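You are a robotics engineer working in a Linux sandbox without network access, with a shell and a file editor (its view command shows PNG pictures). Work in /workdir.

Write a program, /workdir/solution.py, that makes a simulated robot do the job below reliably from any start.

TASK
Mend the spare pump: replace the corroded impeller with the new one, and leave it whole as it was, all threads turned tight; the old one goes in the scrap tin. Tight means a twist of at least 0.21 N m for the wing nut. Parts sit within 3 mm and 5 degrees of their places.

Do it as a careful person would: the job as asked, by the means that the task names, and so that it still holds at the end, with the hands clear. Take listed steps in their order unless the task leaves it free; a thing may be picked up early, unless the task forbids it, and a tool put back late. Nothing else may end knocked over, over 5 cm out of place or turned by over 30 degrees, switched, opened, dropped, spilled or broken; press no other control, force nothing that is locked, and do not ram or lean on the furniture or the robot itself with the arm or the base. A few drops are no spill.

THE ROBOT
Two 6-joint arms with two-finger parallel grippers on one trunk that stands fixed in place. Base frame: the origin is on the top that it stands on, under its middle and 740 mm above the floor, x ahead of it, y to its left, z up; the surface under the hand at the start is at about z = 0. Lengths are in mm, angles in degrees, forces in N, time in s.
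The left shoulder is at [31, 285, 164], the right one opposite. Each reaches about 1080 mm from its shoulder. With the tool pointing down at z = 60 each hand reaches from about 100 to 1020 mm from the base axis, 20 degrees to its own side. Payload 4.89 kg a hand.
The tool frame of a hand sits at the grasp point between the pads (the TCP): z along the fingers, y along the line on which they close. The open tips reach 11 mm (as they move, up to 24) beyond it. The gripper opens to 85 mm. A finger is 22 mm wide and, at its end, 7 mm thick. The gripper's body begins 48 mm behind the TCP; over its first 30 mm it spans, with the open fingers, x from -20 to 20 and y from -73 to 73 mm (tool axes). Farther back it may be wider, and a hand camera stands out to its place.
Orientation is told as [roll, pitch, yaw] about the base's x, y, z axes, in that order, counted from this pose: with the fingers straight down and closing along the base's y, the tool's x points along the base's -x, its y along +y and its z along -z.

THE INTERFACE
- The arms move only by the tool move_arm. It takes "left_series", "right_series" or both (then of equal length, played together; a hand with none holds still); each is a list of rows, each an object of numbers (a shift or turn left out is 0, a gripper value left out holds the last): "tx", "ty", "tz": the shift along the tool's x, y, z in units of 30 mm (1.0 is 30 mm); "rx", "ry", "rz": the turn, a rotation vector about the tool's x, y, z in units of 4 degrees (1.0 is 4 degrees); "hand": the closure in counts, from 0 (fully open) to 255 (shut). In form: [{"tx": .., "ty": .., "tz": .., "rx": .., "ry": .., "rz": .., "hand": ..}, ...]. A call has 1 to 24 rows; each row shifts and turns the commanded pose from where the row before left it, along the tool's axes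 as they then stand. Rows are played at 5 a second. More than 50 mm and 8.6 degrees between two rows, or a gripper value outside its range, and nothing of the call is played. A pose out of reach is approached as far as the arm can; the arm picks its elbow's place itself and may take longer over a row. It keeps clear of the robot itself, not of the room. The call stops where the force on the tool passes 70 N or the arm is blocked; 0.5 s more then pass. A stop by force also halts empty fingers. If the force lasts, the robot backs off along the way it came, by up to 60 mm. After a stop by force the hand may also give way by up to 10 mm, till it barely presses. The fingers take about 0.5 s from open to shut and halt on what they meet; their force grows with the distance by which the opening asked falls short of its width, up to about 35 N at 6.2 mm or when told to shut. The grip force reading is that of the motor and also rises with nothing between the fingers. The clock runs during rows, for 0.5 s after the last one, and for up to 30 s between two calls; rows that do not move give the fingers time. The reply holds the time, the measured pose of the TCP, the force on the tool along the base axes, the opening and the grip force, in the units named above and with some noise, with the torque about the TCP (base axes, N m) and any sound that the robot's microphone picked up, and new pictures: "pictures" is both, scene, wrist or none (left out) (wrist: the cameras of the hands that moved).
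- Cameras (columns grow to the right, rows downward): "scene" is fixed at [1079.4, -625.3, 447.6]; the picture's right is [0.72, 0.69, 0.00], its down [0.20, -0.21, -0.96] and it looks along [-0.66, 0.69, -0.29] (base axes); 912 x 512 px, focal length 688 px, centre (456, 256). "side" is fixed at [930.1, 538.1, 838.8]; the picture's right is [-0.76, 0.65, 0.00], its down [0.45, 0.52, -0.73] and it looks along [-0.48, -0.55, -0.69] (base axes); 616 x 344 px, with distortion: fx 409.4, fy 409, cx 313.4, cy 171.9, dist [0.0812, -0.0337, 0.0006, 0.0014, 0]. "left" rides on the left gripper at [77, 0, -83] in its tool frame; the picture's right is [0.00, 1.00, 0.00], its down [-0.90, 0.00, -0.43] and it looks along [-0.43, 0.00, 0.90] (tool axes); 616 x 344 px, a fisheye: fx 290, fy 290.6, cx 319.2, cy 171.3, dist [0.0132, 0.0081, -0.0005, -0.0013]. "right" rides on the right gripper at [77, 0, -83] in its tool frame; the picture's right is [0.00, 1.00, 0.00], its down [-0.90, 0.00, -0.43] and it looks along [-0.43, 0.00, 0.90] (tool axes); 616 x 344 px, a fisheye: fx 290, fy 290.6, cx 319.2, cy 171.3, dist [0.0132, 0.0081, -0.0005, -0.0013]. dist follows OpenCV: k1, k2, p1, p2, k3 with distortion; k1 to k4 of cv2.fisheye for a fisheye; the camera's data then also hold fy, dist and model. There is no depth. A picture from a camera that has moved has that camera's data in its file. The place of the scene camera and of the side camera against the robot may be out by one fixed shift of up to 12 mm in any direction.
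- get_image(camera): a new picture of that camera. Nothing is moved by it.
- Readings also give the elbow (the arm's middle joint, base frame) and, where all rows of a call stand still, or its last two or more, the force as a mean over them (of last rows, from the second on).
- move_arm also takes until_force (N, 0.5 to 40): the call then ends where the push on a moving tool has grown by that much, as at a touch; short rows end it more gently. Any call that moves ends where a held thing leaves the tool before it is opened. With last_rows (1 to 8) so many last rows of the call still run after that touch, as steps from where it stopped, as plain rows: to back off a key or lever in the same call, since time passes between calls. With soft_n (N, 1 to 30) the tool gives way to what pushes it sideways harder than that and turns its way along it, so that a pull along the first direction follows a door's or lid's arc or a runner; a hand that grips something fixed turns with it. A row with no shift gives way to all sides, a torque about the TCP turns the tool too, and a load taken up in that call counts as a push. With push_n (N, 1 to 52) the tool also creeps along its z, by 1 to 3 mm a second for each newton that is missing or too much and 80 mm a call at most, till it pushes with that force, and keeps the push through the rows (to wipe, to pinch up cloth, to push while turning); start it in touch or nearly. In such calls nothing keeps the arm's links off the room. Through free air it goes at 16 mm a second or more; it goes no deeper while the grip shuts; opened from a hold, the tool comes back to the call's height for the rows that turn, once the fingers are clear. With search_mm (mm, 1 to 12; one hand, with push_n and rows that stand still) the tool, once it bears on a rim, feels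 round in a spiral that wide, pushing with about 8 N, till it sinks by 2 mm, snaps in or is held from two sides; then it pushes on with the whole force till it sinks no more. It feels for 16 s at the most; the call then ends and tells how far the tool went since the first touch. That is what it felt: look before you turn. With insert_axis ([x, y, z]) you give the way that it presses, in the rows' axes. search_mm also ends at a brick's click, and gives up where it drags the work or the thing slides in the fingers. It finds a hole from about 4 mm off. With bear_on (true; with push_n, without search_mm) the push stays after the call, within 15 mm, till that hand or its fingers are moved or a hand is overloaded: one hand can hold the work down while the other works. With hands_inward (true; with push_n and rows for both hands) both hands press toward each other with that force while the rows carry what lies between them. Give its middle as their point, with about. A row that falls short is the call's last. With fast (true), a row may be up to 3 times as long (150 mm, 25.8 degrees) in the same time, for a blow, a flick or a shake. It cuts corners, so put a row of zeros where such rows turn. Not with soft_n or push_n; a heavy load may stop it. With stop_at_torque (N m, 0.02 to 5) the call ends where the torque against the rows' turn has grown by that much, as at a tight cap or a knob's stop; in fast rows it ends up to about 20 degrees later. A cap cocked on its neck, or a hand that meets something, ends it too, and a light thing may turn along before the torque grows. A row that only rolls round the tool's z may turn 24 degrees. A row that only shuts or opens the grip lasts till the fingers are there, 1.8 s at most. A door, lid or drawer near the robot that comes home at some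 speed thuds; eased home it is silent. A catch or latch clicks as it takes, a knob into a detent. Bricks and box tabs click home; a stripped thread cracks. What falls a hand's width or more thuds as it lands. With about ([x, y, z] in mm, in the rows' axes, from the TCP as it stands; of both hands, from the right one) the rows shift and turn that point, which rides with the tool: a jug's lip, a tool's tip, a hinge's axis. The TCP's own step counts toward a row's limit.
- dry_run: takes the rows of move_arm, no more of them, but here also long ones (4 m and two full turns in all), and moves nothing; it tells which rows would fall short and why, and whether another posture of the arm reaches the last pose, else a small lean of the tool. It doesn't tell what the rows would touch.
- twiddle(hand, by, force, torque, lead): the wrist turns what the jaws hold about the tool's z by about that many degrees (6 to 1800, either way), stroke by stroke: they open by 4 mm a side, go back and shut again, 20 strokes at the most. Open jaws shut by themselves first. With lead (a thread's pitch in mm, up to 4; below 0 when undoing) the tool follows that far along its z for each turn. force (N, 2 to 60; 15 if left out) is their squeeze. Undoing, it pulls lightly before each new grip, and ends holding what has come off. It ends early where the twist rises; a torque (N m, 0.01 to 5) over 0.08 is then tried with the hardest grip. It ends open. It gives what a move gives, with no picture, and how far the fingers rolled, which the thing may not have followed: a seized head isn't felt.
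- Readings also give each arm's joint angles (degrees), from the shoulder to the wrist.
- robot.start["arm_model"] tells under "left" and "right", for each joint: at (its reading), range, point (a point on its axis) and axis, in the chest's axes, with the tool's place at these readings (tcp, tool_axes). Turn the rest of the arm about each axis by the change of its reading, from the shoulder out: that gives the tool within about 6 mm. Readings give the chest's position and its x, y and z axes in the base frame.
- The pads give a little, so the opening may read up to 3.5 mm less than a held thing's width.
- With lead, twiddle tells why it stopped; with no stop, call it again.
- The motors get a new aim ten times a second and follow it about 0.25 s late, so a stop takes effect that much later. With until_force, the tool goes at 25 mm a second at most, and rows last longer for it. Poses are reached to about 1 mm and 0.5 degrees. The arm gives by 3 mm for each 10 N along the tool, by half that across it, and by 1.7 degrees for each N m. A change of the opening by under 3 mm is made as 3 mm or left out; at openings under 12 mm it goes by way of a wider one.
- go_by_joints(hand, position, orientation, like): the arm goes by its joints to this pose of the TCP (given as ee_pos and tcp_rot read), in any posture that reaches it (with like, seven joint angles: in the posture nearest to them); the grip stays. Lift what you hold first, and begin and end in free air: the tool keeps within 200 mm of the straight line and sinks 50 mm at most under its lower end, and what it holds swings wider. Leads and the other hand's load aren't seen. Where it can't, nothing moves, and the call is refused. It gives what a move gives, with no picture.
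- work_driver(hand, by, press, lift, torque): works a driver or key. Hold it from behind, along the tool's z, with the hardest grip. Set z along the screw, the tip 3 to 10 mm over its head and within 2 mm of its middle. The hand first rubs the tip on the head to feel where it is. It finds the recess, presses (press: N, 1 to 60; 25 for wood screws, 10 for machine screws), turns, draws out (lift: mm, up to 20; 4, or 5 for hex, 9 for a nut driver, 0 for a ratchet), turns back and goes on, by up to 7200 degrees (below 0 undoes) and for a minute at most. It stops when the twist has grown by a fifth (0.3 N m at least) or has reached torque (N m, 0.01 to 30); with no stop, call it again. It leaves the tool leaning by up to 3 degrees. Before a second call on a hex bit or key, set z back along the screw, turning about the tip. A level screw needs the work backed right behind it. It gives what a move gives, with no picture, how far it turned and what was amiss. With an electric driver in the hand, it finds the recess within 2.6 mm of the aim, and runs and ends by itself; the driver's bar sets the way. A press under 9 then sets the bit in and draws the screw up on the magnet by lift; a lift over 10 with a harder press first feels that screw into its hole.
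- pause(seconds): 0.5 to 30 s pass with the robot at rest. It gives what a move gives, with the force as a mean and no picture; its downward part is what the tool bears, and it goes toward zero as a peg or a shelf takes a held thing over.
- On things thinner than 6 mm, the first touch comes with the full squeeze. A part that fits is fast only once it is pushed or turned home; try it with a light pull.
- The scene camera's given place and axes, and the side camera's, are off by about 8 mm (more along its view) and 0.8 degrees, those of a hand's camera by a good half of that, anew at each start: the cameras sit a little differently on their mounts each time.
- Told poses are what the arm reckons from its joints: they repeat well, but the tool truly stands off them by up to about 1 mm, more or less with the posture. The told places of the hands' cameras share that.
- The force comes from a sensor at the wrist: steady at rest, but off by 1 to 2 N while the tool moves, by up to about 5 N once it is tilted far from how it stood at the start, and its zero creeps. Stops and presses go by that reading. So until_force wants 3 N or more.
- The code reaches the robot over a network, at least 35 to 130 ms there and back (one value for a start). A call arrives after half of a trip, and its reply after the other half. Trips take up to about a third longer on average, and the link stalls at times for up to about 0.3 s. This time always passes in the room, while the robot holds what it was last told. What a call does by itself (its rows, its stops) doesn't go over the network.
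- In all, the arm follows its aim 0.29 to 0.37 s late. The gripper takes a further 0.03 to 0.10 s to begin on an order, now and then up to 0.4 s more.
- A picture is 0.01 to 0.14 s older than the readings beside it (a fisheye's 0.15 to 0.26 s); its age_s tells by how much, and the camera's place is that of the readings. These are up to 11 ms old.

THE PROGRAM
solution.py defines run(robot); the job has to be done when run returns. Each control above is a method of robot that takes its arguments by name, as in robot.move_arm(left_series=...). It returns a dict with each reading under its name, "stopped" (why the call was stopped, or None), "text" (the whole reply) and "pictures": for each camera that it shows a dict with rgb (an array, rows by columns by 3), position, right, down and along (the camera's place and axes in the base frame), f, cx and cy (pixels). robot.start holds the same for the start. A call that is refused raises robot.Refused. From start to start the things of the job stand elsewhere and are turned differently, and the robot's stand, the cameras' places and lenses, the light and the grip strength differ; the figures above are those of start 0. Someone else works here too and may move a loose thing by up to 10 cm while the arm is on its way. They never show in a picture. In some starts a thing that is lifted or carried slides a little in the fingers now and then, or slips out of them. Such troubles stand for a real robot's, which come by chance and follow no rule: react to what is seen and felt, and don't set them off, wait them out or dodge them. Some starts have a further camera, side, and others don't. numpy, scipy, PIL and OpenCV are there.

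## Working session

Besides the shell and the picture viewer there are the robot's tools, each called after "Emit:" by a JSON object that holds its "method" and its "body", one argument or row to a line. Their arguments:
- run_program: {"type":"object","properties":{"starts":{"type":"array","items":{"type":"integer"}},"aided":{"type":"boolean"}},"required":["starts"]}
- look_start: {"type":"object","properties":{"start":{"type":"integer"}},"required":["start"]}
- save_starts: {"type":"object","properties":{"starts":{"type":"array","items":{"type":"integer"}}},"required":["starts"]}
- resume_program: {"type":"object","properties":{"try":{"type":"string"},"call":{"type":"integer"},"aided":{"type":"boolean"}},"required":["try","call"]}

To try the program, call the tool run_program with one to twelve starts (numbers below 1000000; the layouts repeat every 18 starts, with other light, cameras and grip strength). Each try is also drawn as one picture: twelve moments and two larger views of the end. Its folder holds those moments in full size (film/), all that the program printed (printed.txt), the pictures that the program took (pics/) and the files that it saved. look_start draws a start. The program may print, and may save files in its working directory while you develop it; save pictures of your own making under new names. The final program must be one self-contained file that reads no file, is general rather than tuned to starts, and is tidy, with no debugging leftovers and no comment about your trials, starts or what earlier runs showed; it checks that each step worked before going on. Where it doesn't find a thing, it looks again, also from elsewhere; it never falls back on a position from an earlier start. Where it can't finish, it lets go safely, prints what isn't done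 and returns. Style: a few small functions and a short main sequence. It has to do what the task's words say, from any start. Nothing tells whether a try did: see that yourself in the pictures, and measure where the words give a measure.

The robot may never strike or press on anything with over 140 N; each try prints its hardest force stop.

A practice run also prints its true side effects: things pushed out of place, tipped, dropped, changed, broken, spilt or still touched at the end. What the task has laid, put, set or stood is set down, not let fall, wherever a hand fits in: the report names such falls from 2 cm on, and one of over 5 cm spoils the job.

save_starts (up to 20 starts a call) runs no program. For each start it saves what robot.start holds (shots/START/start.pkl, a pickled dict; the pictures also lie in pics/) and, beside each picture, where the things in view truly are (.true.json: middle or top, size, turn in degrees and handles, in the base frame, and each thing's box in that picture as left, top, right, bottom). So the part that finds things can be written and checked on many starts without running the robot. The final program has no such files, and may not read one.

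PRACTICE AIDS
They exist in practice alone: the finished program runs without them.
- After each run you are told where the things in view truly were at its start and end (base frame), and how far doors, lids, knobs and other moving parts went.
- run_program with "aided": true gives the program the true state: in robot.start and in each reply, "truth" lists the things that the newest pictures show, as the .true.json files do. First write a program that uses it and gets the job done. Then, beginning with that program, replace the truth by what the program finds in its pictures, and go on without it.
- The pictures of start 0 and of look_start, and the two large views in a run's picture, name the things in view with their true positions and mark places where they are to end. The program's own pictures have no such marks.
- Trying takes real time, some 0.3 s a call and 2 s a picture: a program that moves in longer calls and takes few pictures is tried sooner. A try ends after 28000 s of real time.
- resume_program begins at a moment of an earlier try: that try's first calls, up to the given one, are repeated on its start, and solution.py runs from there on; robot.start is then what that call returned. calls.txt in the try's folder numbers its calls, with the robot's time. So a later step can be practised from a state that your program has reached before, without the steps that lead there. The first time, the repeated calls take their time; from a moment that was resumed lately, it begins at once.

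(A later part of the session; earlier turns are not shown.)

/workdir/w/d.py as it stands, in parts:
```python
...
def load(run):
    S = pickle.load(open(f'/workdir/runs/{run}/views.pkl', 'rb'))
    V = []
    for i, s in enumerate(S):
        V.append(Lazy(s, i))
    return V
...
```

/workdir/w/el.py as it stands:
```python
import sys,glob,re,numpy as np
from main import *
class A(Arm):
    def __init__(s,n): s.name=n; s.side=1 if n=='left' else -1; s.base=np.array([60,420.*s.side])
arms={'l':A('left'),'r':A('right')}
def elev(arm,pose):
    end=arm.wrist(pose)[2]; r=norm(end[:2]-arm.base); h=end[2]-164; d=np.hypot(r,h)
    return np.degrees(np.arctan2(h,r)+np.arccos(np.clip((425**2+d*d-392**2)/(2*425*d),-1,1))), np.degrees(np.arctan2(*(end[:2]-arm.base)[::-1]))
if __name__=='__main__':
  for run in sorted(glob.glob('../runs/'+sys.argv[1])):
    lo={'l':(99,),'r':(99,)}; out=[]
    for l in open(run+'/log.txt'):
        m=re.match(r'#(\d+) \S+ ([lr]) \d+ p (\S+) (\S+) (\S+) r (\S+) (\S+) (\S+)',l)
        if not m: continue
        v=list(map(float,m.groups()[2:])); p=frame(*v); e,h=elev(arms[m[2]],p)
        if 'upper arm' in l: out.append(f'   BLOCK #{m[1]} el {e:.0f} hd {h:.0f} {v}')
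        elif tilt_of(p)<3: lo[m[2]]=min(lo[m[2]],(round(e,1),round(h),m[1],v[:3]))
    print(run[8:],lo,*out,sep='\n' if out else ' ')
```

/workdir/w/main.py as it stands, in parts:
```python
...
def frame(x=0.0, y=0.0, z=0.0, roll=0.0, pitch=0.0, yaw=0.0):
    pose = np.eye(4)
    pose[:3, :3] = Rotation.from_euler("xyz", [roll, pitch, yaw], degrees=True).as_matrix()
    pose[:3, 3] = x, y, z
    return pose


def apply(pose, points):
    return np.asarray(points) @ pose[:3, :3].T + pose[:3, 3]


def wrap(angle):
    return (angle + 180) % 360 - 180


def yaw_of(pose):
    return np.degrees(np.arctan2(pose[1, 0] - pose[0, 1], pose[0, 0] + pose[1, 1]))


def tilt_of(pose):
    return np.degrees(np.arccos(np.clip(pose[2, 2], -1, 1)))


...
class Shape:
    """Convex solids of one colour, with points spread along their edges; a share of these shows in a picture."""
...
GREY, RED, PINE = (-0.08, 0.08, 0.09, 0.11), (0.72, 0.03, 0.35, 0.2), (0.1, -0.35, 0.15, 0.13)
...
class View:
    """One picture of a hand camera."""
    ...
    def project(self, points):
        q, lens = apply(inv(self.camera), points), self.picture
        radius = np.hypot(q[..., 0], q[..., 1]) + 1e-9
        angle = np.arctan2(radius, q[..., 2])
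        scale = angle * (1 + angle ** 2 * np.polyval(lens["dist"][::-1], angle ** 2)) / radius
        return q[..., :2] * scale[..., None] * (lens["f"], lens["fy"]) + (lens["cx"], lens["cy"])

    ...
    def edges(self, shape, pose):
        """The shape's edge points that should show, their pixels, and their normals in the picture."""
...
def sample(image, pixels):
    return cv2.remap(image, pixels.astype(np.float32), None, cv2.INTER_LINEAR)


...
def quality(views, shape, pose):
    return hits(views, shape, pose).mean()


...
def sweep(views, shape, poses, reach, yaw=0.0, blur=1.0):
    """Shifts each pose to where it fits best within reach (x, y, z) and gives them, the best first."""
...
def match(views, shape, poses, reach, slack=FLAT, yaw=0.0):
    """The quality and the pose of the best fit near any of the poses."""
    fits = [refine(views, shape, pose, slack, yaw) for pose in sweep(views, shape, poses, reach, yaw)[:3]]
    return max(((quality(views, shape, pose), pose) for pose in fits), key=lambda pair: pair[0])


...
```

```bash
cd /workdir; ls runs/030_start4; for f in runs/0{1,2,3}*/log.txt; do awk -v f=$f '/^>> pick .* cover/ {p=1} /^   held/ {if(p){ if ($0 !~ /t[0-9]\.[0-9]\]/) {print f, $0; n=14}}; p=0} n>0 && /<<|hunted|>> (lower|stand|hunt)/ {print "      ", substr($0,1,100); n--; if ($0 ~ /hunted/) n=0}' $f; done 2>/dev/null | head -120
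```

```text
calls.txt
film
film.png
hunts.pkl
log.txt
pics
printed.txt
solution.py
state140.pkl
state143.pkl
state152.pkl
state190.pkl
state204.pkl
state217.pkl
state46.pkl
state93.pkl
views.pkl
runs/024_start8/log.txt    held [-46.3 -0.0 -57.8 y180.0 t135.0]
       >> stand_up left cover
       >> lower left
       >> hunt left cover
          hunted [506.2 345.0 9.0 y111.9 t0.0]
runs/025_start8/log.txt    held [-56.5 0.0 -45.1 y0.1 t150.1]
       >> stand_up left cover
       >> lower left
       << lower GiveUp: there is no room to set the cover down
       << stand_up GiveUp: there is no room to set the cover down
       << move GiveUp: there is no room to set the cover down
       >> lower left
       << lower GiveUp: the left arm can't get to [592. 313. 132.]
runs/026_start12/log.txt    held [-18.7 -0.0 -75.7 y0.1 t105.1]
       >> stand_up left cover
       >> lower left
       >> hunt left cover
          hunted [519.0 172.0 9.0 y-73.5 t0.0]
runs/026_start17/log.txt    held [19.1 -0.0 -27.4 y-176.2 t60.0]
       >> stand_up left cover
       >> lower left
       >> hunt left cover
          hunted [308.4 223.8 9.0 y164.5 t0.0]
runs/026_start5/log.txt    held [-34.1 -0.0 -69.1 y-179.5 t120.0]
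       >> stand_up left cover
       >> lower left
       >> hunt left cover
          hunted [401.5 354.1 9.0 y123.6 t0.0]
runs/030_start15/log.txt    held [-34.4 0.1 -69.2 y179.8 t120.0]
       >> stand_up left cover
       >> lower left
       >> hunt left cover
          hunted [443.6 394.7 9.0 y140.2 t0.0]
runs/030_start4/log.txt    held [-52.8 0.0 -47.5 y-0.5 t150.3]
       >> stand_up left cover
       >> lower left
       << lower Mishap: the cover slipped out
       << stand_up Mishap: the cover slipped out
       >> hunt left cover
          hunted [552.4 87.1 32.1 y-127.2 t179.6]
runs/030_start4/log.txt    held [-52.8 0.0 -47.5 y-0.5 t150.3]
       << move GiveUp: the left arm can't get to [656. 103.  53.]
runs/030_start6/log.txt    held [19.1 0.1 -26.4 y-180.0 t60.2]
       >> stand_up left cover
       >> lower left
       >> hunt left cover
          hunted [562.1 272.5 9.0 y-176.9 t0.0]
```

View /workdir/start0/pics/000_scene.png

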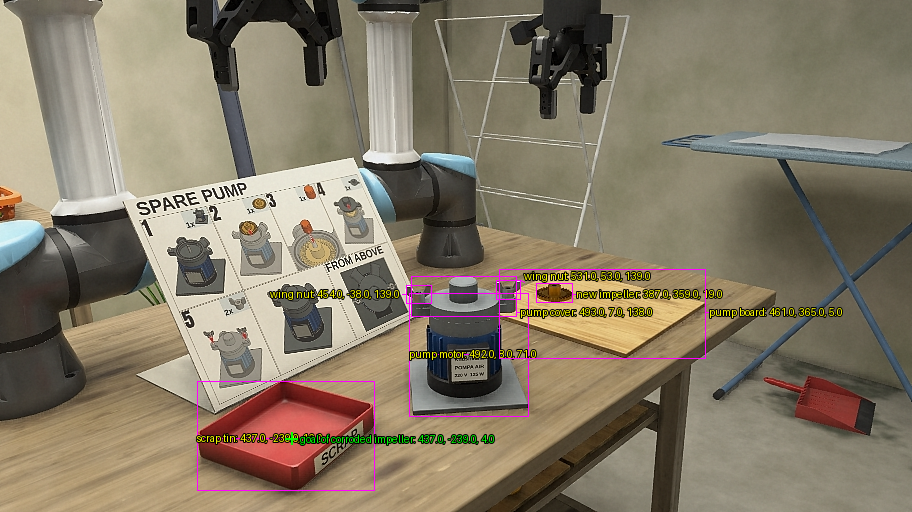

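```bash
cd /workdir/w; cat > lf.py <<'E'
import pickle,glob,sys,numpy as np
for run in sorted(glob.glob('../runs/'+sys.argv[1])):
    try: V=pickle.load(open(run+'/views.pkl','rb'))
    except Exception: continue
    L=[(i,v['cam'][0],t['centre'],t['yaw'],t.get('tilt')) for i,v in enumerate(V) for t in v['truth'] or [] if 'leaflet' in t['name']]
    print(run[8:],len(V),[l[0] for l in L][:12], L[:1], L[-1:])
E
python3 lf.py '0{2,3}*'; python3 lf.py '02[4-8]*'; python3 lf.py '030*'
```

```text
024_start0 36 [2, 3, 4, 5, 6, 7, 8, 9, 10, 11, 13, 14] [(2, 'r', [191.0, -73.0, 133.0], 97.0, 0)] [(31, 'l', [191.0, -73.0, 133.0], 97.0, 0)]
024_start3 73 [2, 3, 4, 5, 6, 7, 8, 9, 10, 11, 13, 14] [(2, 'r', [223.0, -25.0, 133.0], 99.0, 0)] [(72, 'l', [223.0, -25.0, 133.0], 99.0, 0)]
024_start4 36 [2, 3, 4, 5, 6, 7, 8, 9, 10, 11, 13, 14] [(2, 'r', [209.0, 45.0, 133.0], 81.0, 0)] [(35, 'l', [209.0, 45.0, 133.0], 81.0, 0)]
024_start5 44 [2, 3, 4, 5, 6, 7, 8, 9, 10, 11, 13, 14] [(2, 'r', [180.0, 43.0, 133.0], 87.0, 0)] [(42, 'l', [180.0, 43.0, 133.0], 87.0, 0)]
024_start6 138 [2, 3, 4, 5, 7, 9, 10, 11, 13, 14, 15, 16] [(2, 'r', [210.0, -92.0, 133.0], 85.0, 0)] [(137, 'l', [210.0, -92.0, 133.0], 85.0, 0)]
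024_start7 103 [2, 3, 4, 5, 6, 7, 8, 9, 10, 11, 13, 14] [(2, 'r', [207.0, -5.0, 133.0], 86.0, 0)] [(102, 'l', [207.0, -5.0, 133.0], 86.0, 0)]
024_start8 58 [2, 3, 4, 5, 6, 7, 8, 9, 10, 11, 13, 14] [(2, 'r', [214.0, -81.0, 133.0], 79.0, 0)] [(53, 'l', [214.0, -81.0, 133.0], 79.0, 0)]
024_start9 36 [2, 3, 4, 5, 6, 7, 8, 9, 10, 11, 12, 13] [(2, 'r', [227.0, 14.0, 133.0], 92.0, 0)] [(35, 'l', [227.0, 14.0, 133.0], 92.0, 0)]
025_start0 102 [2, 3, 4, 5, 6, 7, 8, 9, 10, 11, 13, 14] [(2, 'r', [191.0, -73.0, 133.0], 97.0, 0)] [(101, 'l', [191.0, -73.0, 133.0], 97.0, 0)]
025_start4 73 [2, 3, 4, 5, 6, 7, 8, 9, 10, 11, 13, 14] [(2, 'r', [209.0, 45.0, 133.0], 81.0, 0)] [(72, 'l', [192.0, 48.0, 133.0], 82.0, 0)]
025_start5 59 [2, 3, 4, 5, 6, 7, 8, 9, 10, 11, 13, 14] [(2, 'r', [180.0, 43.0, 133.0], 87.0, 0)] [(57, 'l', [199.0, 24.0, 133.0], 84.0, 0)]
025_start7 140 [2, 3, 4, 5, 6, 7, 8, 9, 10, 11, 13, 14] [(2, 'r', [207.0, -5.0, 133.0], 86.0, 0)] [(139, 'l', [207.0, -5.0, 133.0], 86.0, 0)]
025_start8 29 [2, 3, 4, 5, 6, 7, 8, 9, 10, 11, 13, 14] [(2, 'r', [214.0, -81.0, 133.0], 79.0, 0)] [(27, 'l', [214.0, -81.0, 133.0], 79.0, 0)]
025_start9 24 [2, 3, 4, 5, 6, 7, 8, 9, 10, 11, 12, 13] [(2, 'r', [227.0, 14.0, 133.0], 92.0, 0)] [(23, 'l', [227.0, 14.0, 133.0], 92.0, 0)]
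026_start10 3 [2] [(2, 'r', [269.0, -10.0, 133.0], 94.0, 0)] [(2, 'r', [269.0, -10.0, 133.0], 94.0, 0)]
026_start12 157 [2, 3, 4, 5, 6, 7, 8, 9, 10, 11, 13, 14] [(2, 'r', [212.0, -107.0, 133.0], 89.0, 0)] [(156, 'l', [212.0, -107.0, 133.0], 89.0, 0)]
026_start14 46 [2, 3, 4, 5, 6, 7, 8, 9, 10, 11, 13, 14] [(2, 'r', [217.0, -94.0, 133.0], 98.0, 0)] [(40, 'l', [217.0, -94.0, 133.0], 98.0, 0)]
026_start16 58 [2, 3, 4, 5, 6, 7, 8, 9, 10, 11, 13, 14] [(2, 'r', [207.0, 35.0, 133.0], 93.0, 0)] [(57, 'l', [207.0, 35.0, 133.0], 93.0, 0)]
026_start17 100 [2, 4, 5, 6, 7, 9, 10, 11, 13, 14, 15, 16] [(2, 'r', [163.0, -219.0, 133.0], 134.0, 0)] [(99, 'l', [163.0, -219.0, 133.0], 134.0, 0)]
026_start5 88 [2, 3, 4, 5, 6, 7, 8, 9, 10, 11, 13, 14] [(2, 'r', [180.0, 43.0, 133.0], 87.0, 0)] [(87, 'l', [206.0, 33.0, 133.0], 83.0, 0)]
026_start7 87 [2, 3, 4, 5, 6, 7, 8, 9, 10, 11, 13, 14] [(2, 'r', [207.0, -5.0, 133.0], 86.0, 0)] [(86, 'l', [207.0, -5.0, 133.0], 86.0, 0)]
026_start8 162 [2, 3, 4, 5, 6, 7, 8, 9, 10, 11, 13, 14] [(2, 'r', [214.0, -81.0, 133.0], 79.0, 0)] [(161, 'l', [199.0, -76.0, 133.0], 83.0, 0)]
027_start1 14 [2, 3, 4, 5, 6, 7, 8, 9, 10, 11, 13] [(2, 'r', [181.0, 115.0, 133.0], 92.0, 0)] [(13, 'l', [181.0, 115.0, 133.0], 92.0, 0)]
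027_start10 14 [2, 3, 4, 5, 6, 7, 8, 9, 10, 11, 13] [(2, 'r', [269.0, -10.0, 133.0], 94.0, 0)] [(13, 'l', [269.0, -10.0, 133.0], 94.0, 0)]
027_start12 14 [2, 3, 4, 5, 6, 7, 8, 9, 10, 11, 13] [(2, 'r', [212.0, -107.0, 133.0], 89.0, 0)] [(13, 'l', [212.0, -107.0, 133.0], 89.0, 0)]
027_start14 14 [2, 3, 4, 5, 6, 7, 8, 9, 10, 11, 13] [(2, 'r', [217.0, -94.0, 133.0], 98.0, 0)] [(13, 'l', [217.0, -94.0, 133.0], 98.0, 0)]
027_start16 14 [2, 3, 4, 5, 6, 7, 8, 9, 10, 11, 13] [(2, 'r', [207.0, 35.0, 133.0], 93.0, 0)] [(13, 'l', [207.0, 35.0, 133.0], 93.0, 0)]
027_start2 14 [2, 3, 4, 5, 6, 7, 8, 9, 10, 11, 13] [(2, 'r', [225.0, 80.0, 133.0], 103.0, 0)] [(13, 'l', [232.0, 85.0, 133.0], 101.0, 0)]
027_start3 14 [2, 3, 4, 5, 6, 7, 8, 9, 10, 11, 13] [(2, 'r', [223.0, -25.0, 133.0], 99.0, 0)] [(13, 'l', [223.0, -25.0, 133.0], 99.0, 0)]
027_start8 14 [2, 3, 4, 5, 6, 7, 8, 9, 10, 11, 13] [(2, 'r', [214.0, -81.0, 133.0], 79.0, 0)] [(13, 'l', [214.0, -81.0, 133.0], 79.0, 0)]
028_start1 77 [2, 3, 4, 5, 6, 7, 8, 9, 10, 11, 13, 14] [(2, 'r', [181.0, 115.0, 133.0], 92.0, 0)] [(76, 'l', [216.0, 118.0, 133.0], 87.0, 0)]
028_start10 36 [2, 3, 4, 5, 6, 7, 8, 9, 10, 11, 13, 14] [(2, 'r', [269.0, -10.0, 133.0], 94.0, 0)] [(35, 'l', [269.0, -10.0, 133.0], 94.0, 0)]
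028_start12 64 [2, 3, 4, 5, 6, 7, 8, 9, 10, 11, 13, 14] [(2, 'r', [212.0, -107.0, 133.0], 89.0, 0)] [(63, 'l', [212.0, -107.0, 133.0], 89.0, 0)]
028_start14 36 [2, 3, 4, 5, 6, 7, 8, 9, 10, 11, 13, 14] [(2, 'r', [217.0, -94.0, 133.0], 98.0, 0)] [(30, 'l', [217.0, -94.0, 133.0], 98.0, 0)]
028_start16 36 [2, 3, 4, 5, 6, 7, 8, 9, 10, 11, 13, 14] [(2, 'r', [207.0, 35.0, 133.0], 93.0, 0)] [(35, 'l', [207.0, 35.0, 133.0], 93.0, 0)]
028_start2 54 [2, 3, 4, 5, 6, 7, 8, 9, 10, 11, 13, 14] [(2, 'r', [225.0, 80.0, 133.0], 103.0, 0)] [(53, 'l', [239.0, 89.0, 133.0], 99.0, 0)]
028_start3 69 [2, 3, 4, 5, 6, 7, 8, 9, 10, 11, 13, 14] [(2, 'r', [223.0, -25.0, 133.0], 99.0, 0)] [(68, 'l', [223.0, -25.0, 133.0], 99.0, 0)]
028_start8 64 [2, 3, 4, 5, 6, 7, 8, 9, 10, 11, 13, 14] [(2, 'r', [214.0, -81.0, 133.0], 79.0, 0)] [(63, 'l', [216.0, -80.0, 133.0], 81.0, 0)]
030_start0 61 [2, 3, 4, 5, 6, 7, 8, 9, 10, 11, 13, 14] [(2, 'r', [191.0, -73.0, 133.0], 97.0, 0)] [(60, 'l', [191.0, -73.0, 133.0], 97.0, 0)]
030_start1 28 [2, 3, 4, 5, 6, 7, 8, 9, 10, 11, 13, 14] [(2, 'r', [181.0, 115.0, 133.0], 92.0, 0)] [(27, 'l', [181.0, 115.0, 133.0], 92.0, 0)]
030_start11 33 [2, 3, 4, 5, 6, 7, 8, 9, 10, 11, 12, 13] [(2, 'r', [268.0, 314.0, 133.0], 41.0, 0)] [(32, 'l', [272.0, 308.0, 133.0], 43.0, 0)]
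030_start13 90 [2, 3, 4, 5, 6, 7, 8, 9, 10, 11, 13, 14] [(2, 'r', [268.0, 23.0, 133.0], 79.0, 0)] [(89, 'l', [268.0, 23.0, 133.0], 79.0, 0)]
030_start15 64 [3, 4, 5, 9, 10, 13, 14, 15, 16, 17, 19, 20] [(3, 'r', [214.0, 87.0, 133.0], 97.0, 0)] [(63, 'l', [254.0, 61.0, 133.0], 88.0, 0)]
030_start2 89 [2, 3, 4, 5, 6, 7, 8, 9, 10, 11, 13, 14] [(2, 'r', [225.0, 80.0, 133.0], 103.0, 0)] [(88, 'l', [288.0, 94.0, 133.0], 91.0, 0)]
030_start4 41 [2, 3, 4, 5, 6, 7, 8, 9, 10, 11, 13, 14] [(2, 'r', [209.0, 45.0, 133.0], 81.0, 0)] [(40, 'l', [209.0, 45.0, 133.0], 81.0, 0)]
030_start6 88 [2, 3, 4, 5, 7, 9, 10, 11, 13, 14, 15, 16] [(2, 'r', [210.0, -92.0, 133.0], 85.0, 0)] [(87, 'l', [210.0, -92.0, 133.0], 85.0, 0)]
```

```bash
cd /workdir/w; cat > lf2.py <<'E'
import pickle,sys,numpy as np,cv2
from main import *
V=pickle.load(open('../runs/030_start0/views.pkl','rb'))
ims=[cv2.cvtColor(V[i]['pic']['rgb'],cv2.COLOR_RGB2BGR) for i in (0,1,2,3,6,7,8,11)]
cv2.imwrite('s.png',np.vstack([np.hstack(ims[i:i+2]) for i in range(0,8,2)]))
for i in range(14): print(i,V[i]['cam'],V[i]['hand'][:3,3].round(),round(yaw_of(V[i]['hand'])))
E
python3 lf2.py
```

```text
0 left [305. 230. 579.] -12
1 right [ 330. -267.  580.] 4
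2 right [491.   3. 330.] 32
3 right [512.  70. 280.] 166
4 right [457.  31. 200.] 77
5 right [505. -47. 200.] -14
6 right [564. -16. 260.] -104
7 left [492.   6. 330.] -31
8 left [562.  20. 280.] 104
9 left [503.  51. 200.] 14
10 left [456. -27. 200.] -76
11 left [511. -65. 260.] -166
12 left [386. 358. 419.] 13
13 left [506.  -0. 208.] -31
```

View /workdir/w/s.png

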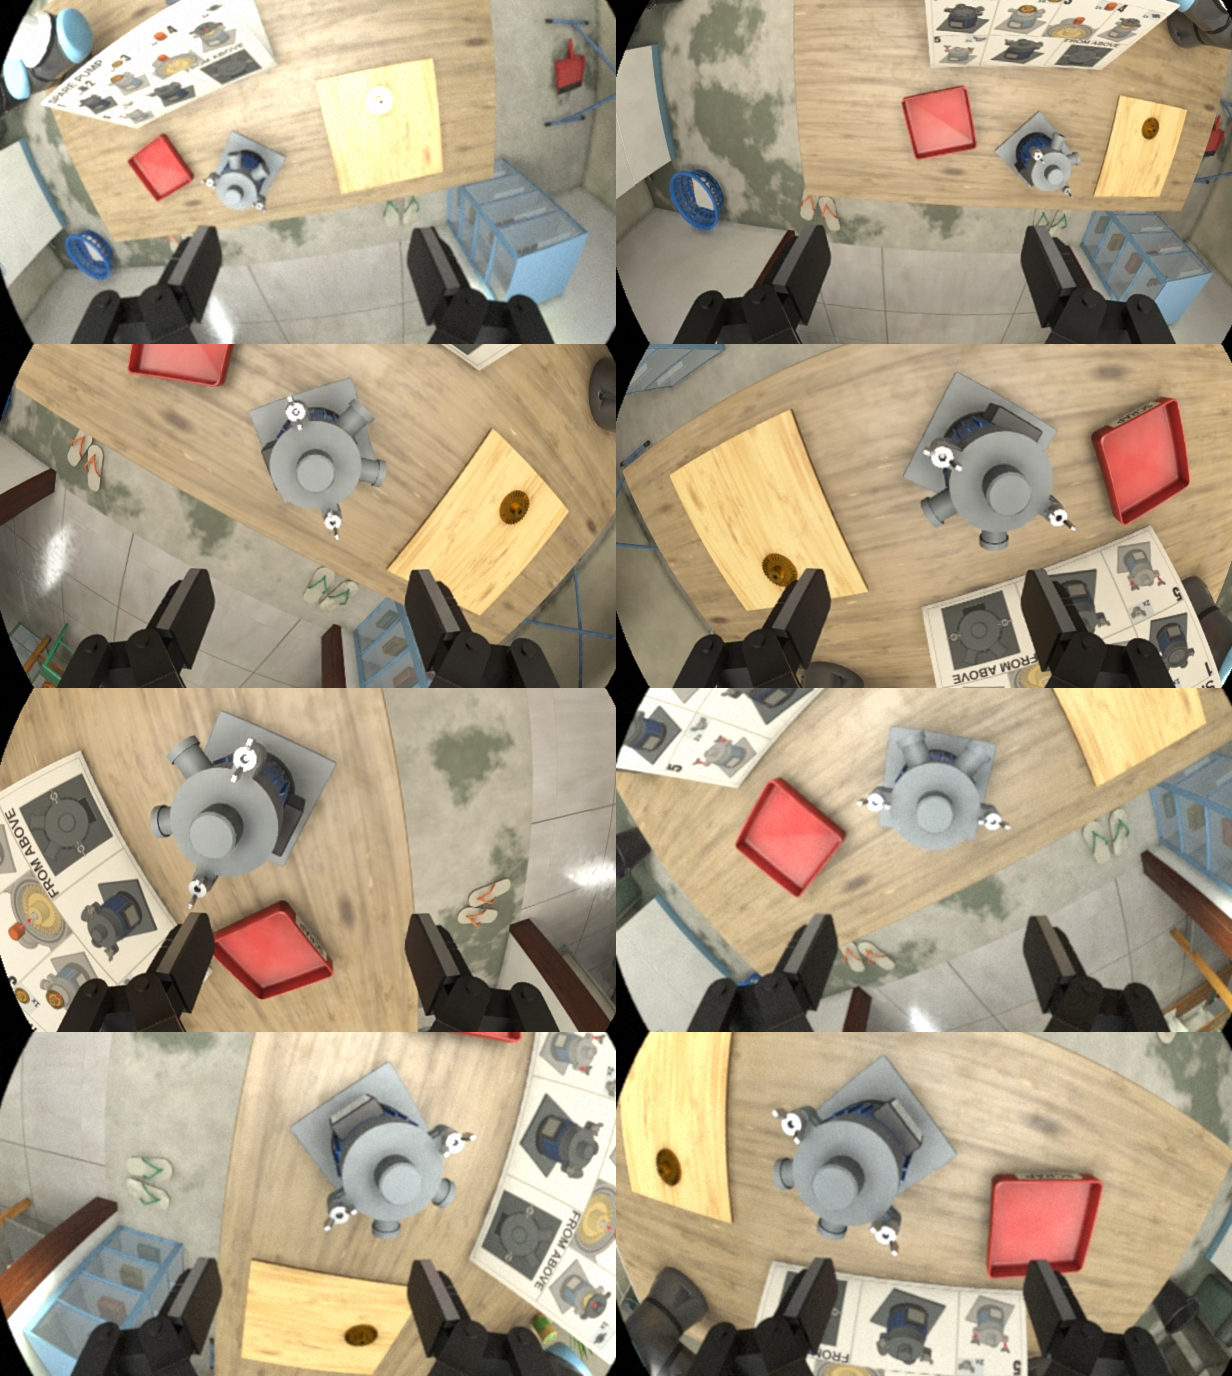

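```bash
cd /workdir/w; cat > lf3.py <<'E'
import pickle,sys,numpy as np,cv2
from main import *
def views_of(run):
    V=pickle.load(open(f'../runs/{run}/views.pkl','rb'))
    return V,[View(v['pic'],v['hand'],v['width'],v['mount']) for v in V[:14]]
def card(w,front,back,top,low=0):
    return [(x,y+d,z) for x in (-w,w) for y,z in ((front,low),(back,top)) for d in (0,1.0)]
if __name__=='__main__':
    V,W=views_of('030_start0')
    pose=frame(191,-73,yaw=97)
    best=[]
    for front in range(-104,-80,2):
        for back in range(10,100,6):
            S=Shape(GREY,400,0.6,card(210,front,back,265))
            best.append((round(quality(W[:12],S,pose),3),front,back))
    print(sorted(best)[::-1][:10])
    _,front,back=max(best); S=Shape(GREY,400,0.6,card(210,front,back,265))
    ims=[]
    for i in (0,1,3,4,8,11):
        im=cv2.cvtColor(V[i]['pic']['rgb'],cv2.COLOR_RGB2BGR)
        for p in W[i].edges(S,pose)[1]: cv2.circle(im,p.round().astype(int),1,(0,0,255),-1)
        ims.append(im)
        c=W[i].project(apply(pose,[(x,front+(back-front)*f,265*f) for x in np.linspace(-190,190,20) for f in np.linspace(.05,.95,20)]))
        ok=((c>0)&(c<(615,343))).all(1); t=sample(W[i].tint,c[ok][None])[0]; b=sample(W[i].rgb,c[ok][None])[0].max(1)
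        print(i,np.median(t[b>170],axis=0))
    cv2.imwrite('s.png',np.vstack([np.hstack(ims[i:i+2]) for i in range(0,6,2)]))
E
python3 lf3.py
```

```text
[(np.float64(0.786), -98, 46), (np.float64(0.771), -98, 52), (np.float64(0.768), -94, 46), (np.float64(0.736), -94, 40), (np.float64(0.731), -94, 34), (np.float64(0.731), -100, 52), (np.float64(0.727), -98, 58), (np.float64(0.718), -100, 46), (np.float64(0.71), -96, 46), (np.float64(0.709), -100, 58)]
0 [-0.00542723  0.02185478]
1 [ 0.01168408 -0.0002216 ]
3 [-0.02176352  0.01120175]
4 [-0.05268595  0.02338509]
8 [-0.01093174 -0.01758069]
11 [-0.01951481  0.00310594]
```

View /workdir/w/s.png

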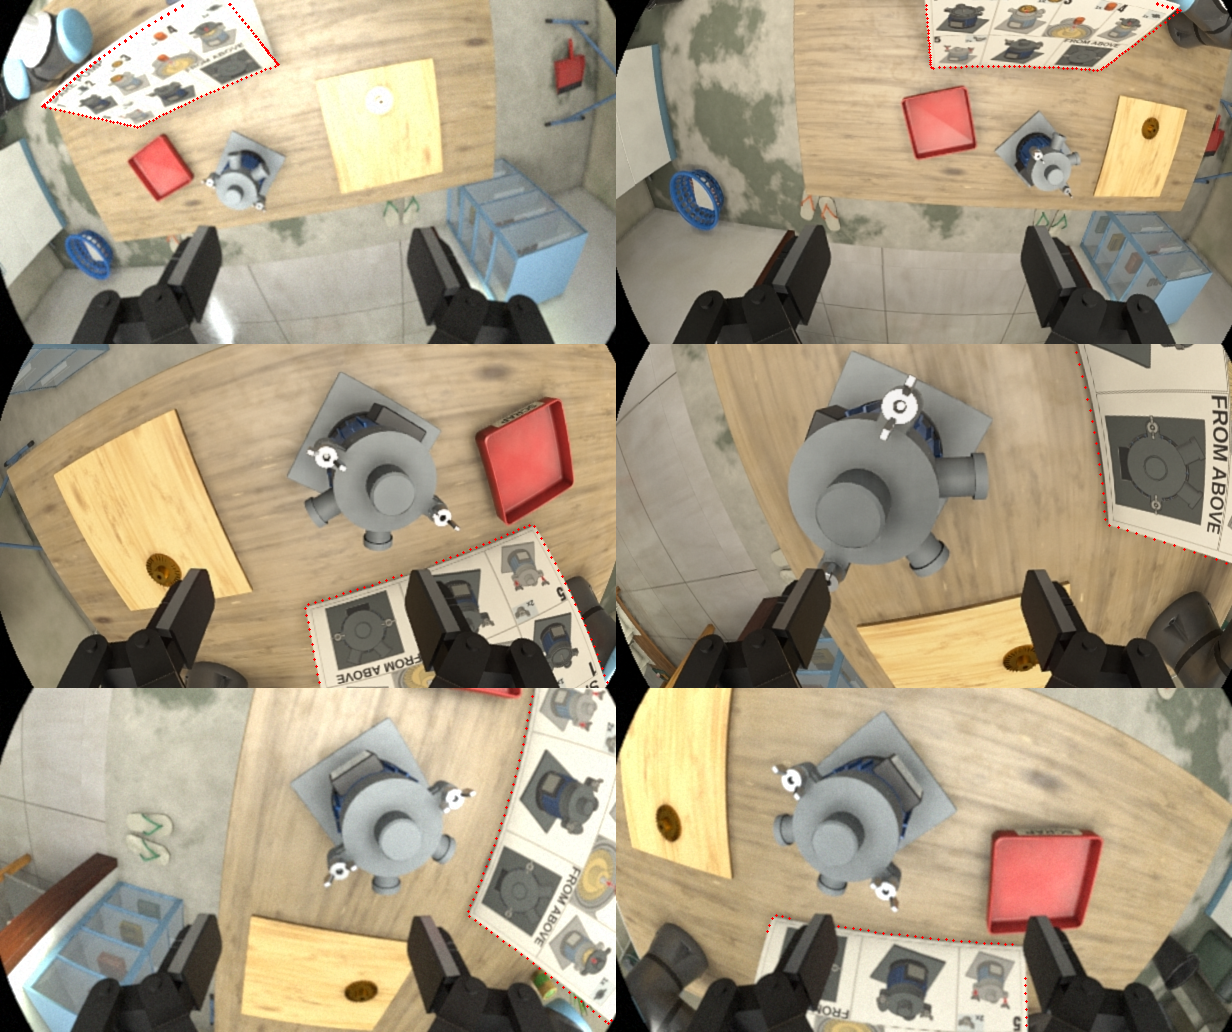

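```bash
cd /workdir/w; cat > lf4.py <<'E'
import pickle,glob,sys,re,numpy as np
from main import *
from el import arms,elev
def upper(arm,pose):
    e,h=elev(arm,pose); F=frame(*arm.base,164,yaw=h)
    return apply(F,[(s*np.cos(np.radians(e)),-arm.side*138,s*np.sin(np.radians(e))) for s in np.linspace(0,425,44)])
CARD=np.array([(x,-96.5+141.5*f,265*f) for x in np.linspace(-210,210,43) for f in np.linspace(0,1,16)])
def gap(arm,pose,L):
    return norm(upper(arm,pose)[:,None]-apply(L,CARD),axis=2).min()
if __name__=='__main__':
  for run in sorted(glob.glob('../runs/'+sys.argv[1])):
    try: V=pickle.load(open(run+'/views.pkl','rb'))
    except Exception: continue
    L=[(v['call'],frame(*t['centre'][:2],yaw=t['yaw'])) for i,v in enumerate(V) for t in v['truth'] or [] if 'leaflet' in t['name']]
    if len(L)<2: continue
    moves=[]
    for l in open(run+'/log.txt'):
        m=re.match(r'#(\d+) \S+ ([lr]) \d+ p (\S+) (\S+) (\S+) r (\S+) (\S+) (\S+)',l)
        if m: moves.append((int(m[1]),m[2],frame(*map(float,m.groups()[2:])),'upper arm' in l))
    out=[]
    for (c0,a),(c1,b) in zip(L,L[1:]):
        d=norm(a[:2,3]-b[:2,3])
        ms=[m for m in moves if c0<m[0]<=c1]
        if not ms: continue
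        g=min((gap(arms[m[1]],m[2],a),m[0],m[1],round(tilt_of(m[2]))) for m in ms); g2=min(gap(arms[m[1]],m[2],b) for m in ms)
        if d>1.5 or g[0]<55: out.append(f'[#{g[1]}{g[2]} t{g[3]} gap {g[0]:.0f}->{g2:.0f} moved {d:.0f}]')
    g=min((gap(arms[m[1]],m[2],L[0][1]),m[0],m[1]) for m in moves if tilt_of(m[2])<3)
    print(run[8:],f'min upright gap {g[0]:.0f} #{g[1]}{g[2]} total {norm(L[0][1][:2,3]-L[-1][1][:2,3]):.0f}',*out)
E
python3 lf4.py '02[4-8]*'; python3 lf4.py '030*'
```

```text
024_start0 min upright gap 131 #21r total 0
024_start3 min upright gap 120 #242r total 0
024_start4 min upright gap 133 #181l total 0
024_start5 min upright gap 77 #153l total 0
024_start6 min upright gap 85 #449r total 0 [#369r t29 gap 55->55 moved 0]
024_start7 min upright gap 133 #21r total 0
024_start8 min upright gap 92 #21r total 0
024_start9 min upright gap 126 #182l total 0
025_start0 min upright gap 113 #427r total 0
025_start4 min upright gap 109 #295l total 17 [#147l t30 gap 186->175 moved 11] [#157l t30 gap 89->80 moved 6]
025_start5 min upright gap 68 #241l total 27 [#195l t60 gap 48->47 moved 17] [#214l t60 gap 44->50 moved 6] [#221l t60 gap 49->67 moved 20]
025_start7 min upright gap 110 #452l total 0
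025_start8 min upright gap 92 #21r total 0
025_start9 min upright gap 136 #87l total 0
026_start12 min upright gap 74 #335r total 0
026_start14 min upright gap 135 #21r total 0
026_start16 min upright gap 105 #41l total 0
026_start17 min upright gap 53 #259r total 0 [#259r t0 gap 53->53 moved 0]
026_start5 min upright gap 58 #238l total 28 [#217l t60 gap 47->48 moved 17] [#382l t60 gap 43->51 moved 7] [#387l t60 gap 43->51 moved 11]
026_start7 min upright gap 109 #256l total 0
026_start8 min upright gap 44 #367r total 16 [#367r t0 gap 44->51 moved 5] [#540l t30 gap 268->248 moved 16] [#546l t30 gap 233->226 moved 5]
027_start1 min upright gap 80 #40l total 0
027_start10 min upright gap 170 #28l total 0
027_start12 min upright gap 113 #6r total 0
027_start14 min upright gap 135 #21r total 0
027_start16 min upright gap 105 #41l total 0
027_start2 min upright gap 57 #41l total 9 [#41l t0 gap 57->70 moved 9]
027_start3 min upright gap 138 #6r total 0
027_start8 min upright gap 92 #21r total 0
028_start1 min upright gap 47 #361l total 35 [#148l t41 gap 35->45 moved 13] [#164l t45 gap 34->42 moved 9] [#180l t45 gap 42->45 moved 3] [#192l t45 gap 36->50 moved 10]
028_start10 min upright gap 156 #169l total 0
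028_start12 min upright gap 73 #197r total 0
028_start14 min upright gap 135 #21r total 0
028_start16 min upright gap 99 #181l total 0
028_start2 min upright gap 29 #210l total 17 [#41l t0 gap 57->70 moved 9] [#153l t0 gap 58->71 moved 7] [#210l t0 gap 51->52 moved 1]
028_start3 min upright gap 121 #246l total 0
028_start8 min upright gap 43 #197r total 2 [#197r t0 gap 43->51 moved 5] [#376l t60 gap 143->140 moved 4]
030_start0 min upright gap 127 #194r total 0
030_start1 min upright gap 74 #135l total 0
030_start11 min upright gap 59 #134l total 7 [#41l t0 gap 64->77 moved 7]
030_start13 min upright gap 130 #220r total 0
030_start15 min upright gap 42 #204l total 48 [#169l t60 gap 6->48 moved 37] [#184l t60 gap 46->53 moved 30]
030_start2 min upright gap 24 #363l total 65 [#41l t0 gap 57->70 moved 9] [#153l t0 gap 57->70 moved 7] [#246l t0 gap 51->52 moved 1] [#264l t34 gap 30->46 moved 16] [#281l t52 gap 17->42 moved 19] [#298l t52 gap 33->41 moved 9] [#314l t46 gap 51->51 moved 1] [#331l t60 gap 55->55 moved 0] [#336l t60 gap 46->52 moved 4]
030_start4 min upright gap 117 #219l total 0
030_start6 min upright gap 79 #211r total 0
```

```bash
cd /workdir/w; cat > lf5.py <<'E'
import pickle,glob,sys,time,numpy as np
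from main import *
from multiprocessing import Pool
cv2.setNumThreads(1)
PAPER=(-0.02,0.01,0.1,0.12)
LEAFLET = Shape(PAPER, 300, 0.65, [(x, y + thick, z) for x in (-210, 210) for y, z in ((-96.5, 0), (45, 265)) for thick in (0, 1)])
def one(run):
    try: V=pickle.load(open(run+'/views.pkl','rb'))
    except Exception: return
    T={t['name'].split()[-1]:t for v in V[:12][::-1] for t in v['truth'] or []}
    if 'leaflet' not in T or len(V)<13: return
    k=next(i for i,v in enumerate(V) if v['cam']=='left' and i>1 and v['hand'][2,3]<400)
    L={t['name'].split()[-1]:t for v in V[:k+5] for t in v['truth'] or []}['leaflet']
    W=[View(V[i]['pic'],V[i]['hand'],V[i]['width'],V[i]['mount']) for i in (0,k+1,k+2,k+3,k+4)]
    t=time.time(); pump=np.array(T['motor']['centre'][:2])
    poses=[frame(*pump,yaw=a)@frame(y=300) for a in range(0,181,4)]
    poses=sweep(W,LEAFLET,poses,(160,160,0),blur=2.5)
    score,pose=match(W,LEAFLET,poses[:6],(15,15,0))
    print(run[8:],f'q {score:.2f} err {norm(pose[:2,3]-L["centre"][:2]):.1f} {wrap(yaw_of(pose)-L["yaw"]):.1f} {time.time()-t:.0f}s',flush=True)
if __name__=='__main__':
    Pool(2).map(one,sorted(r for p in sys.argv[1:] for r in glob.glob('../runs/'+p)),1)
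E
OMP_NUM_THREADS=1 timeout 570 python3 lf5.py '024*' '026*' '027*' '030*'
```

```text
024_start0 q 0.99 err 2.7 -0.1 4s
024_start3 q 0.79 err 6.4 1.1 4s
024_start4 q 0.96 err 7.3 0.1 4s
024_start5 q 0.88 err 1.2 -1.1 4s
024_start6 q 0.97 err 4.3 -0.1 4s
024_start7 q 0.86 err 7.0 1.6 4s
024_start8 q 0.81 err 4.6 -0.3 4s
024_start9 q 0.91 err 3.9 0.1 5s
026_start12 q 0.94 err 3.7 0.1 5s
026_start14 q 0.97 err 4.2 -0.3 4s
026_start17 q 0.99 err 4.3 -0.3 5s
026_start16 q 0.93 err 2.6 -0.4 6s
026_start5 q 0.94 err 3.3 -0.2 5s
026_start7 q 0.85 err 7.6 1.4 5s
026_start8 q 0.84 err 3.3 0.2 5s
027_start1 q 0.95 err 2.0 0.1 6s
027_start10 q 0.94 err 6.3 1.3 4s
027_start12 q 0.97 err 4.1 0.2 4s
027_start14 q 0.96 err 5.2 0.1 4s
027_start16 q 0.90 err 3.2 -0.2 4s
027_start2 q 1.02 err 3.2 -0.2 4s
027_start3 q 0.77 err 6.3 1.0 4s
027_start8 q 0.84 err 4.3 -0.1 4s
030_start1 q 0.97 err 2.0 0.1 4s
030_start0 q 0.96 err 3.1 0.1 4s
030_start11 q 0.90 err 5.2 -0.4 4s
030_start13 q 0.90 err 3.2 -0.5 4s
030_start15 q 0.88 err 3.9 -0.5 4s
030_start2 q 1.03 err 3.1 -0.3 4s
030_start6 q 0.97 err 4.6 -0.2 4s
030_start4 q 0.95 err 7.5 0.3 5s
```

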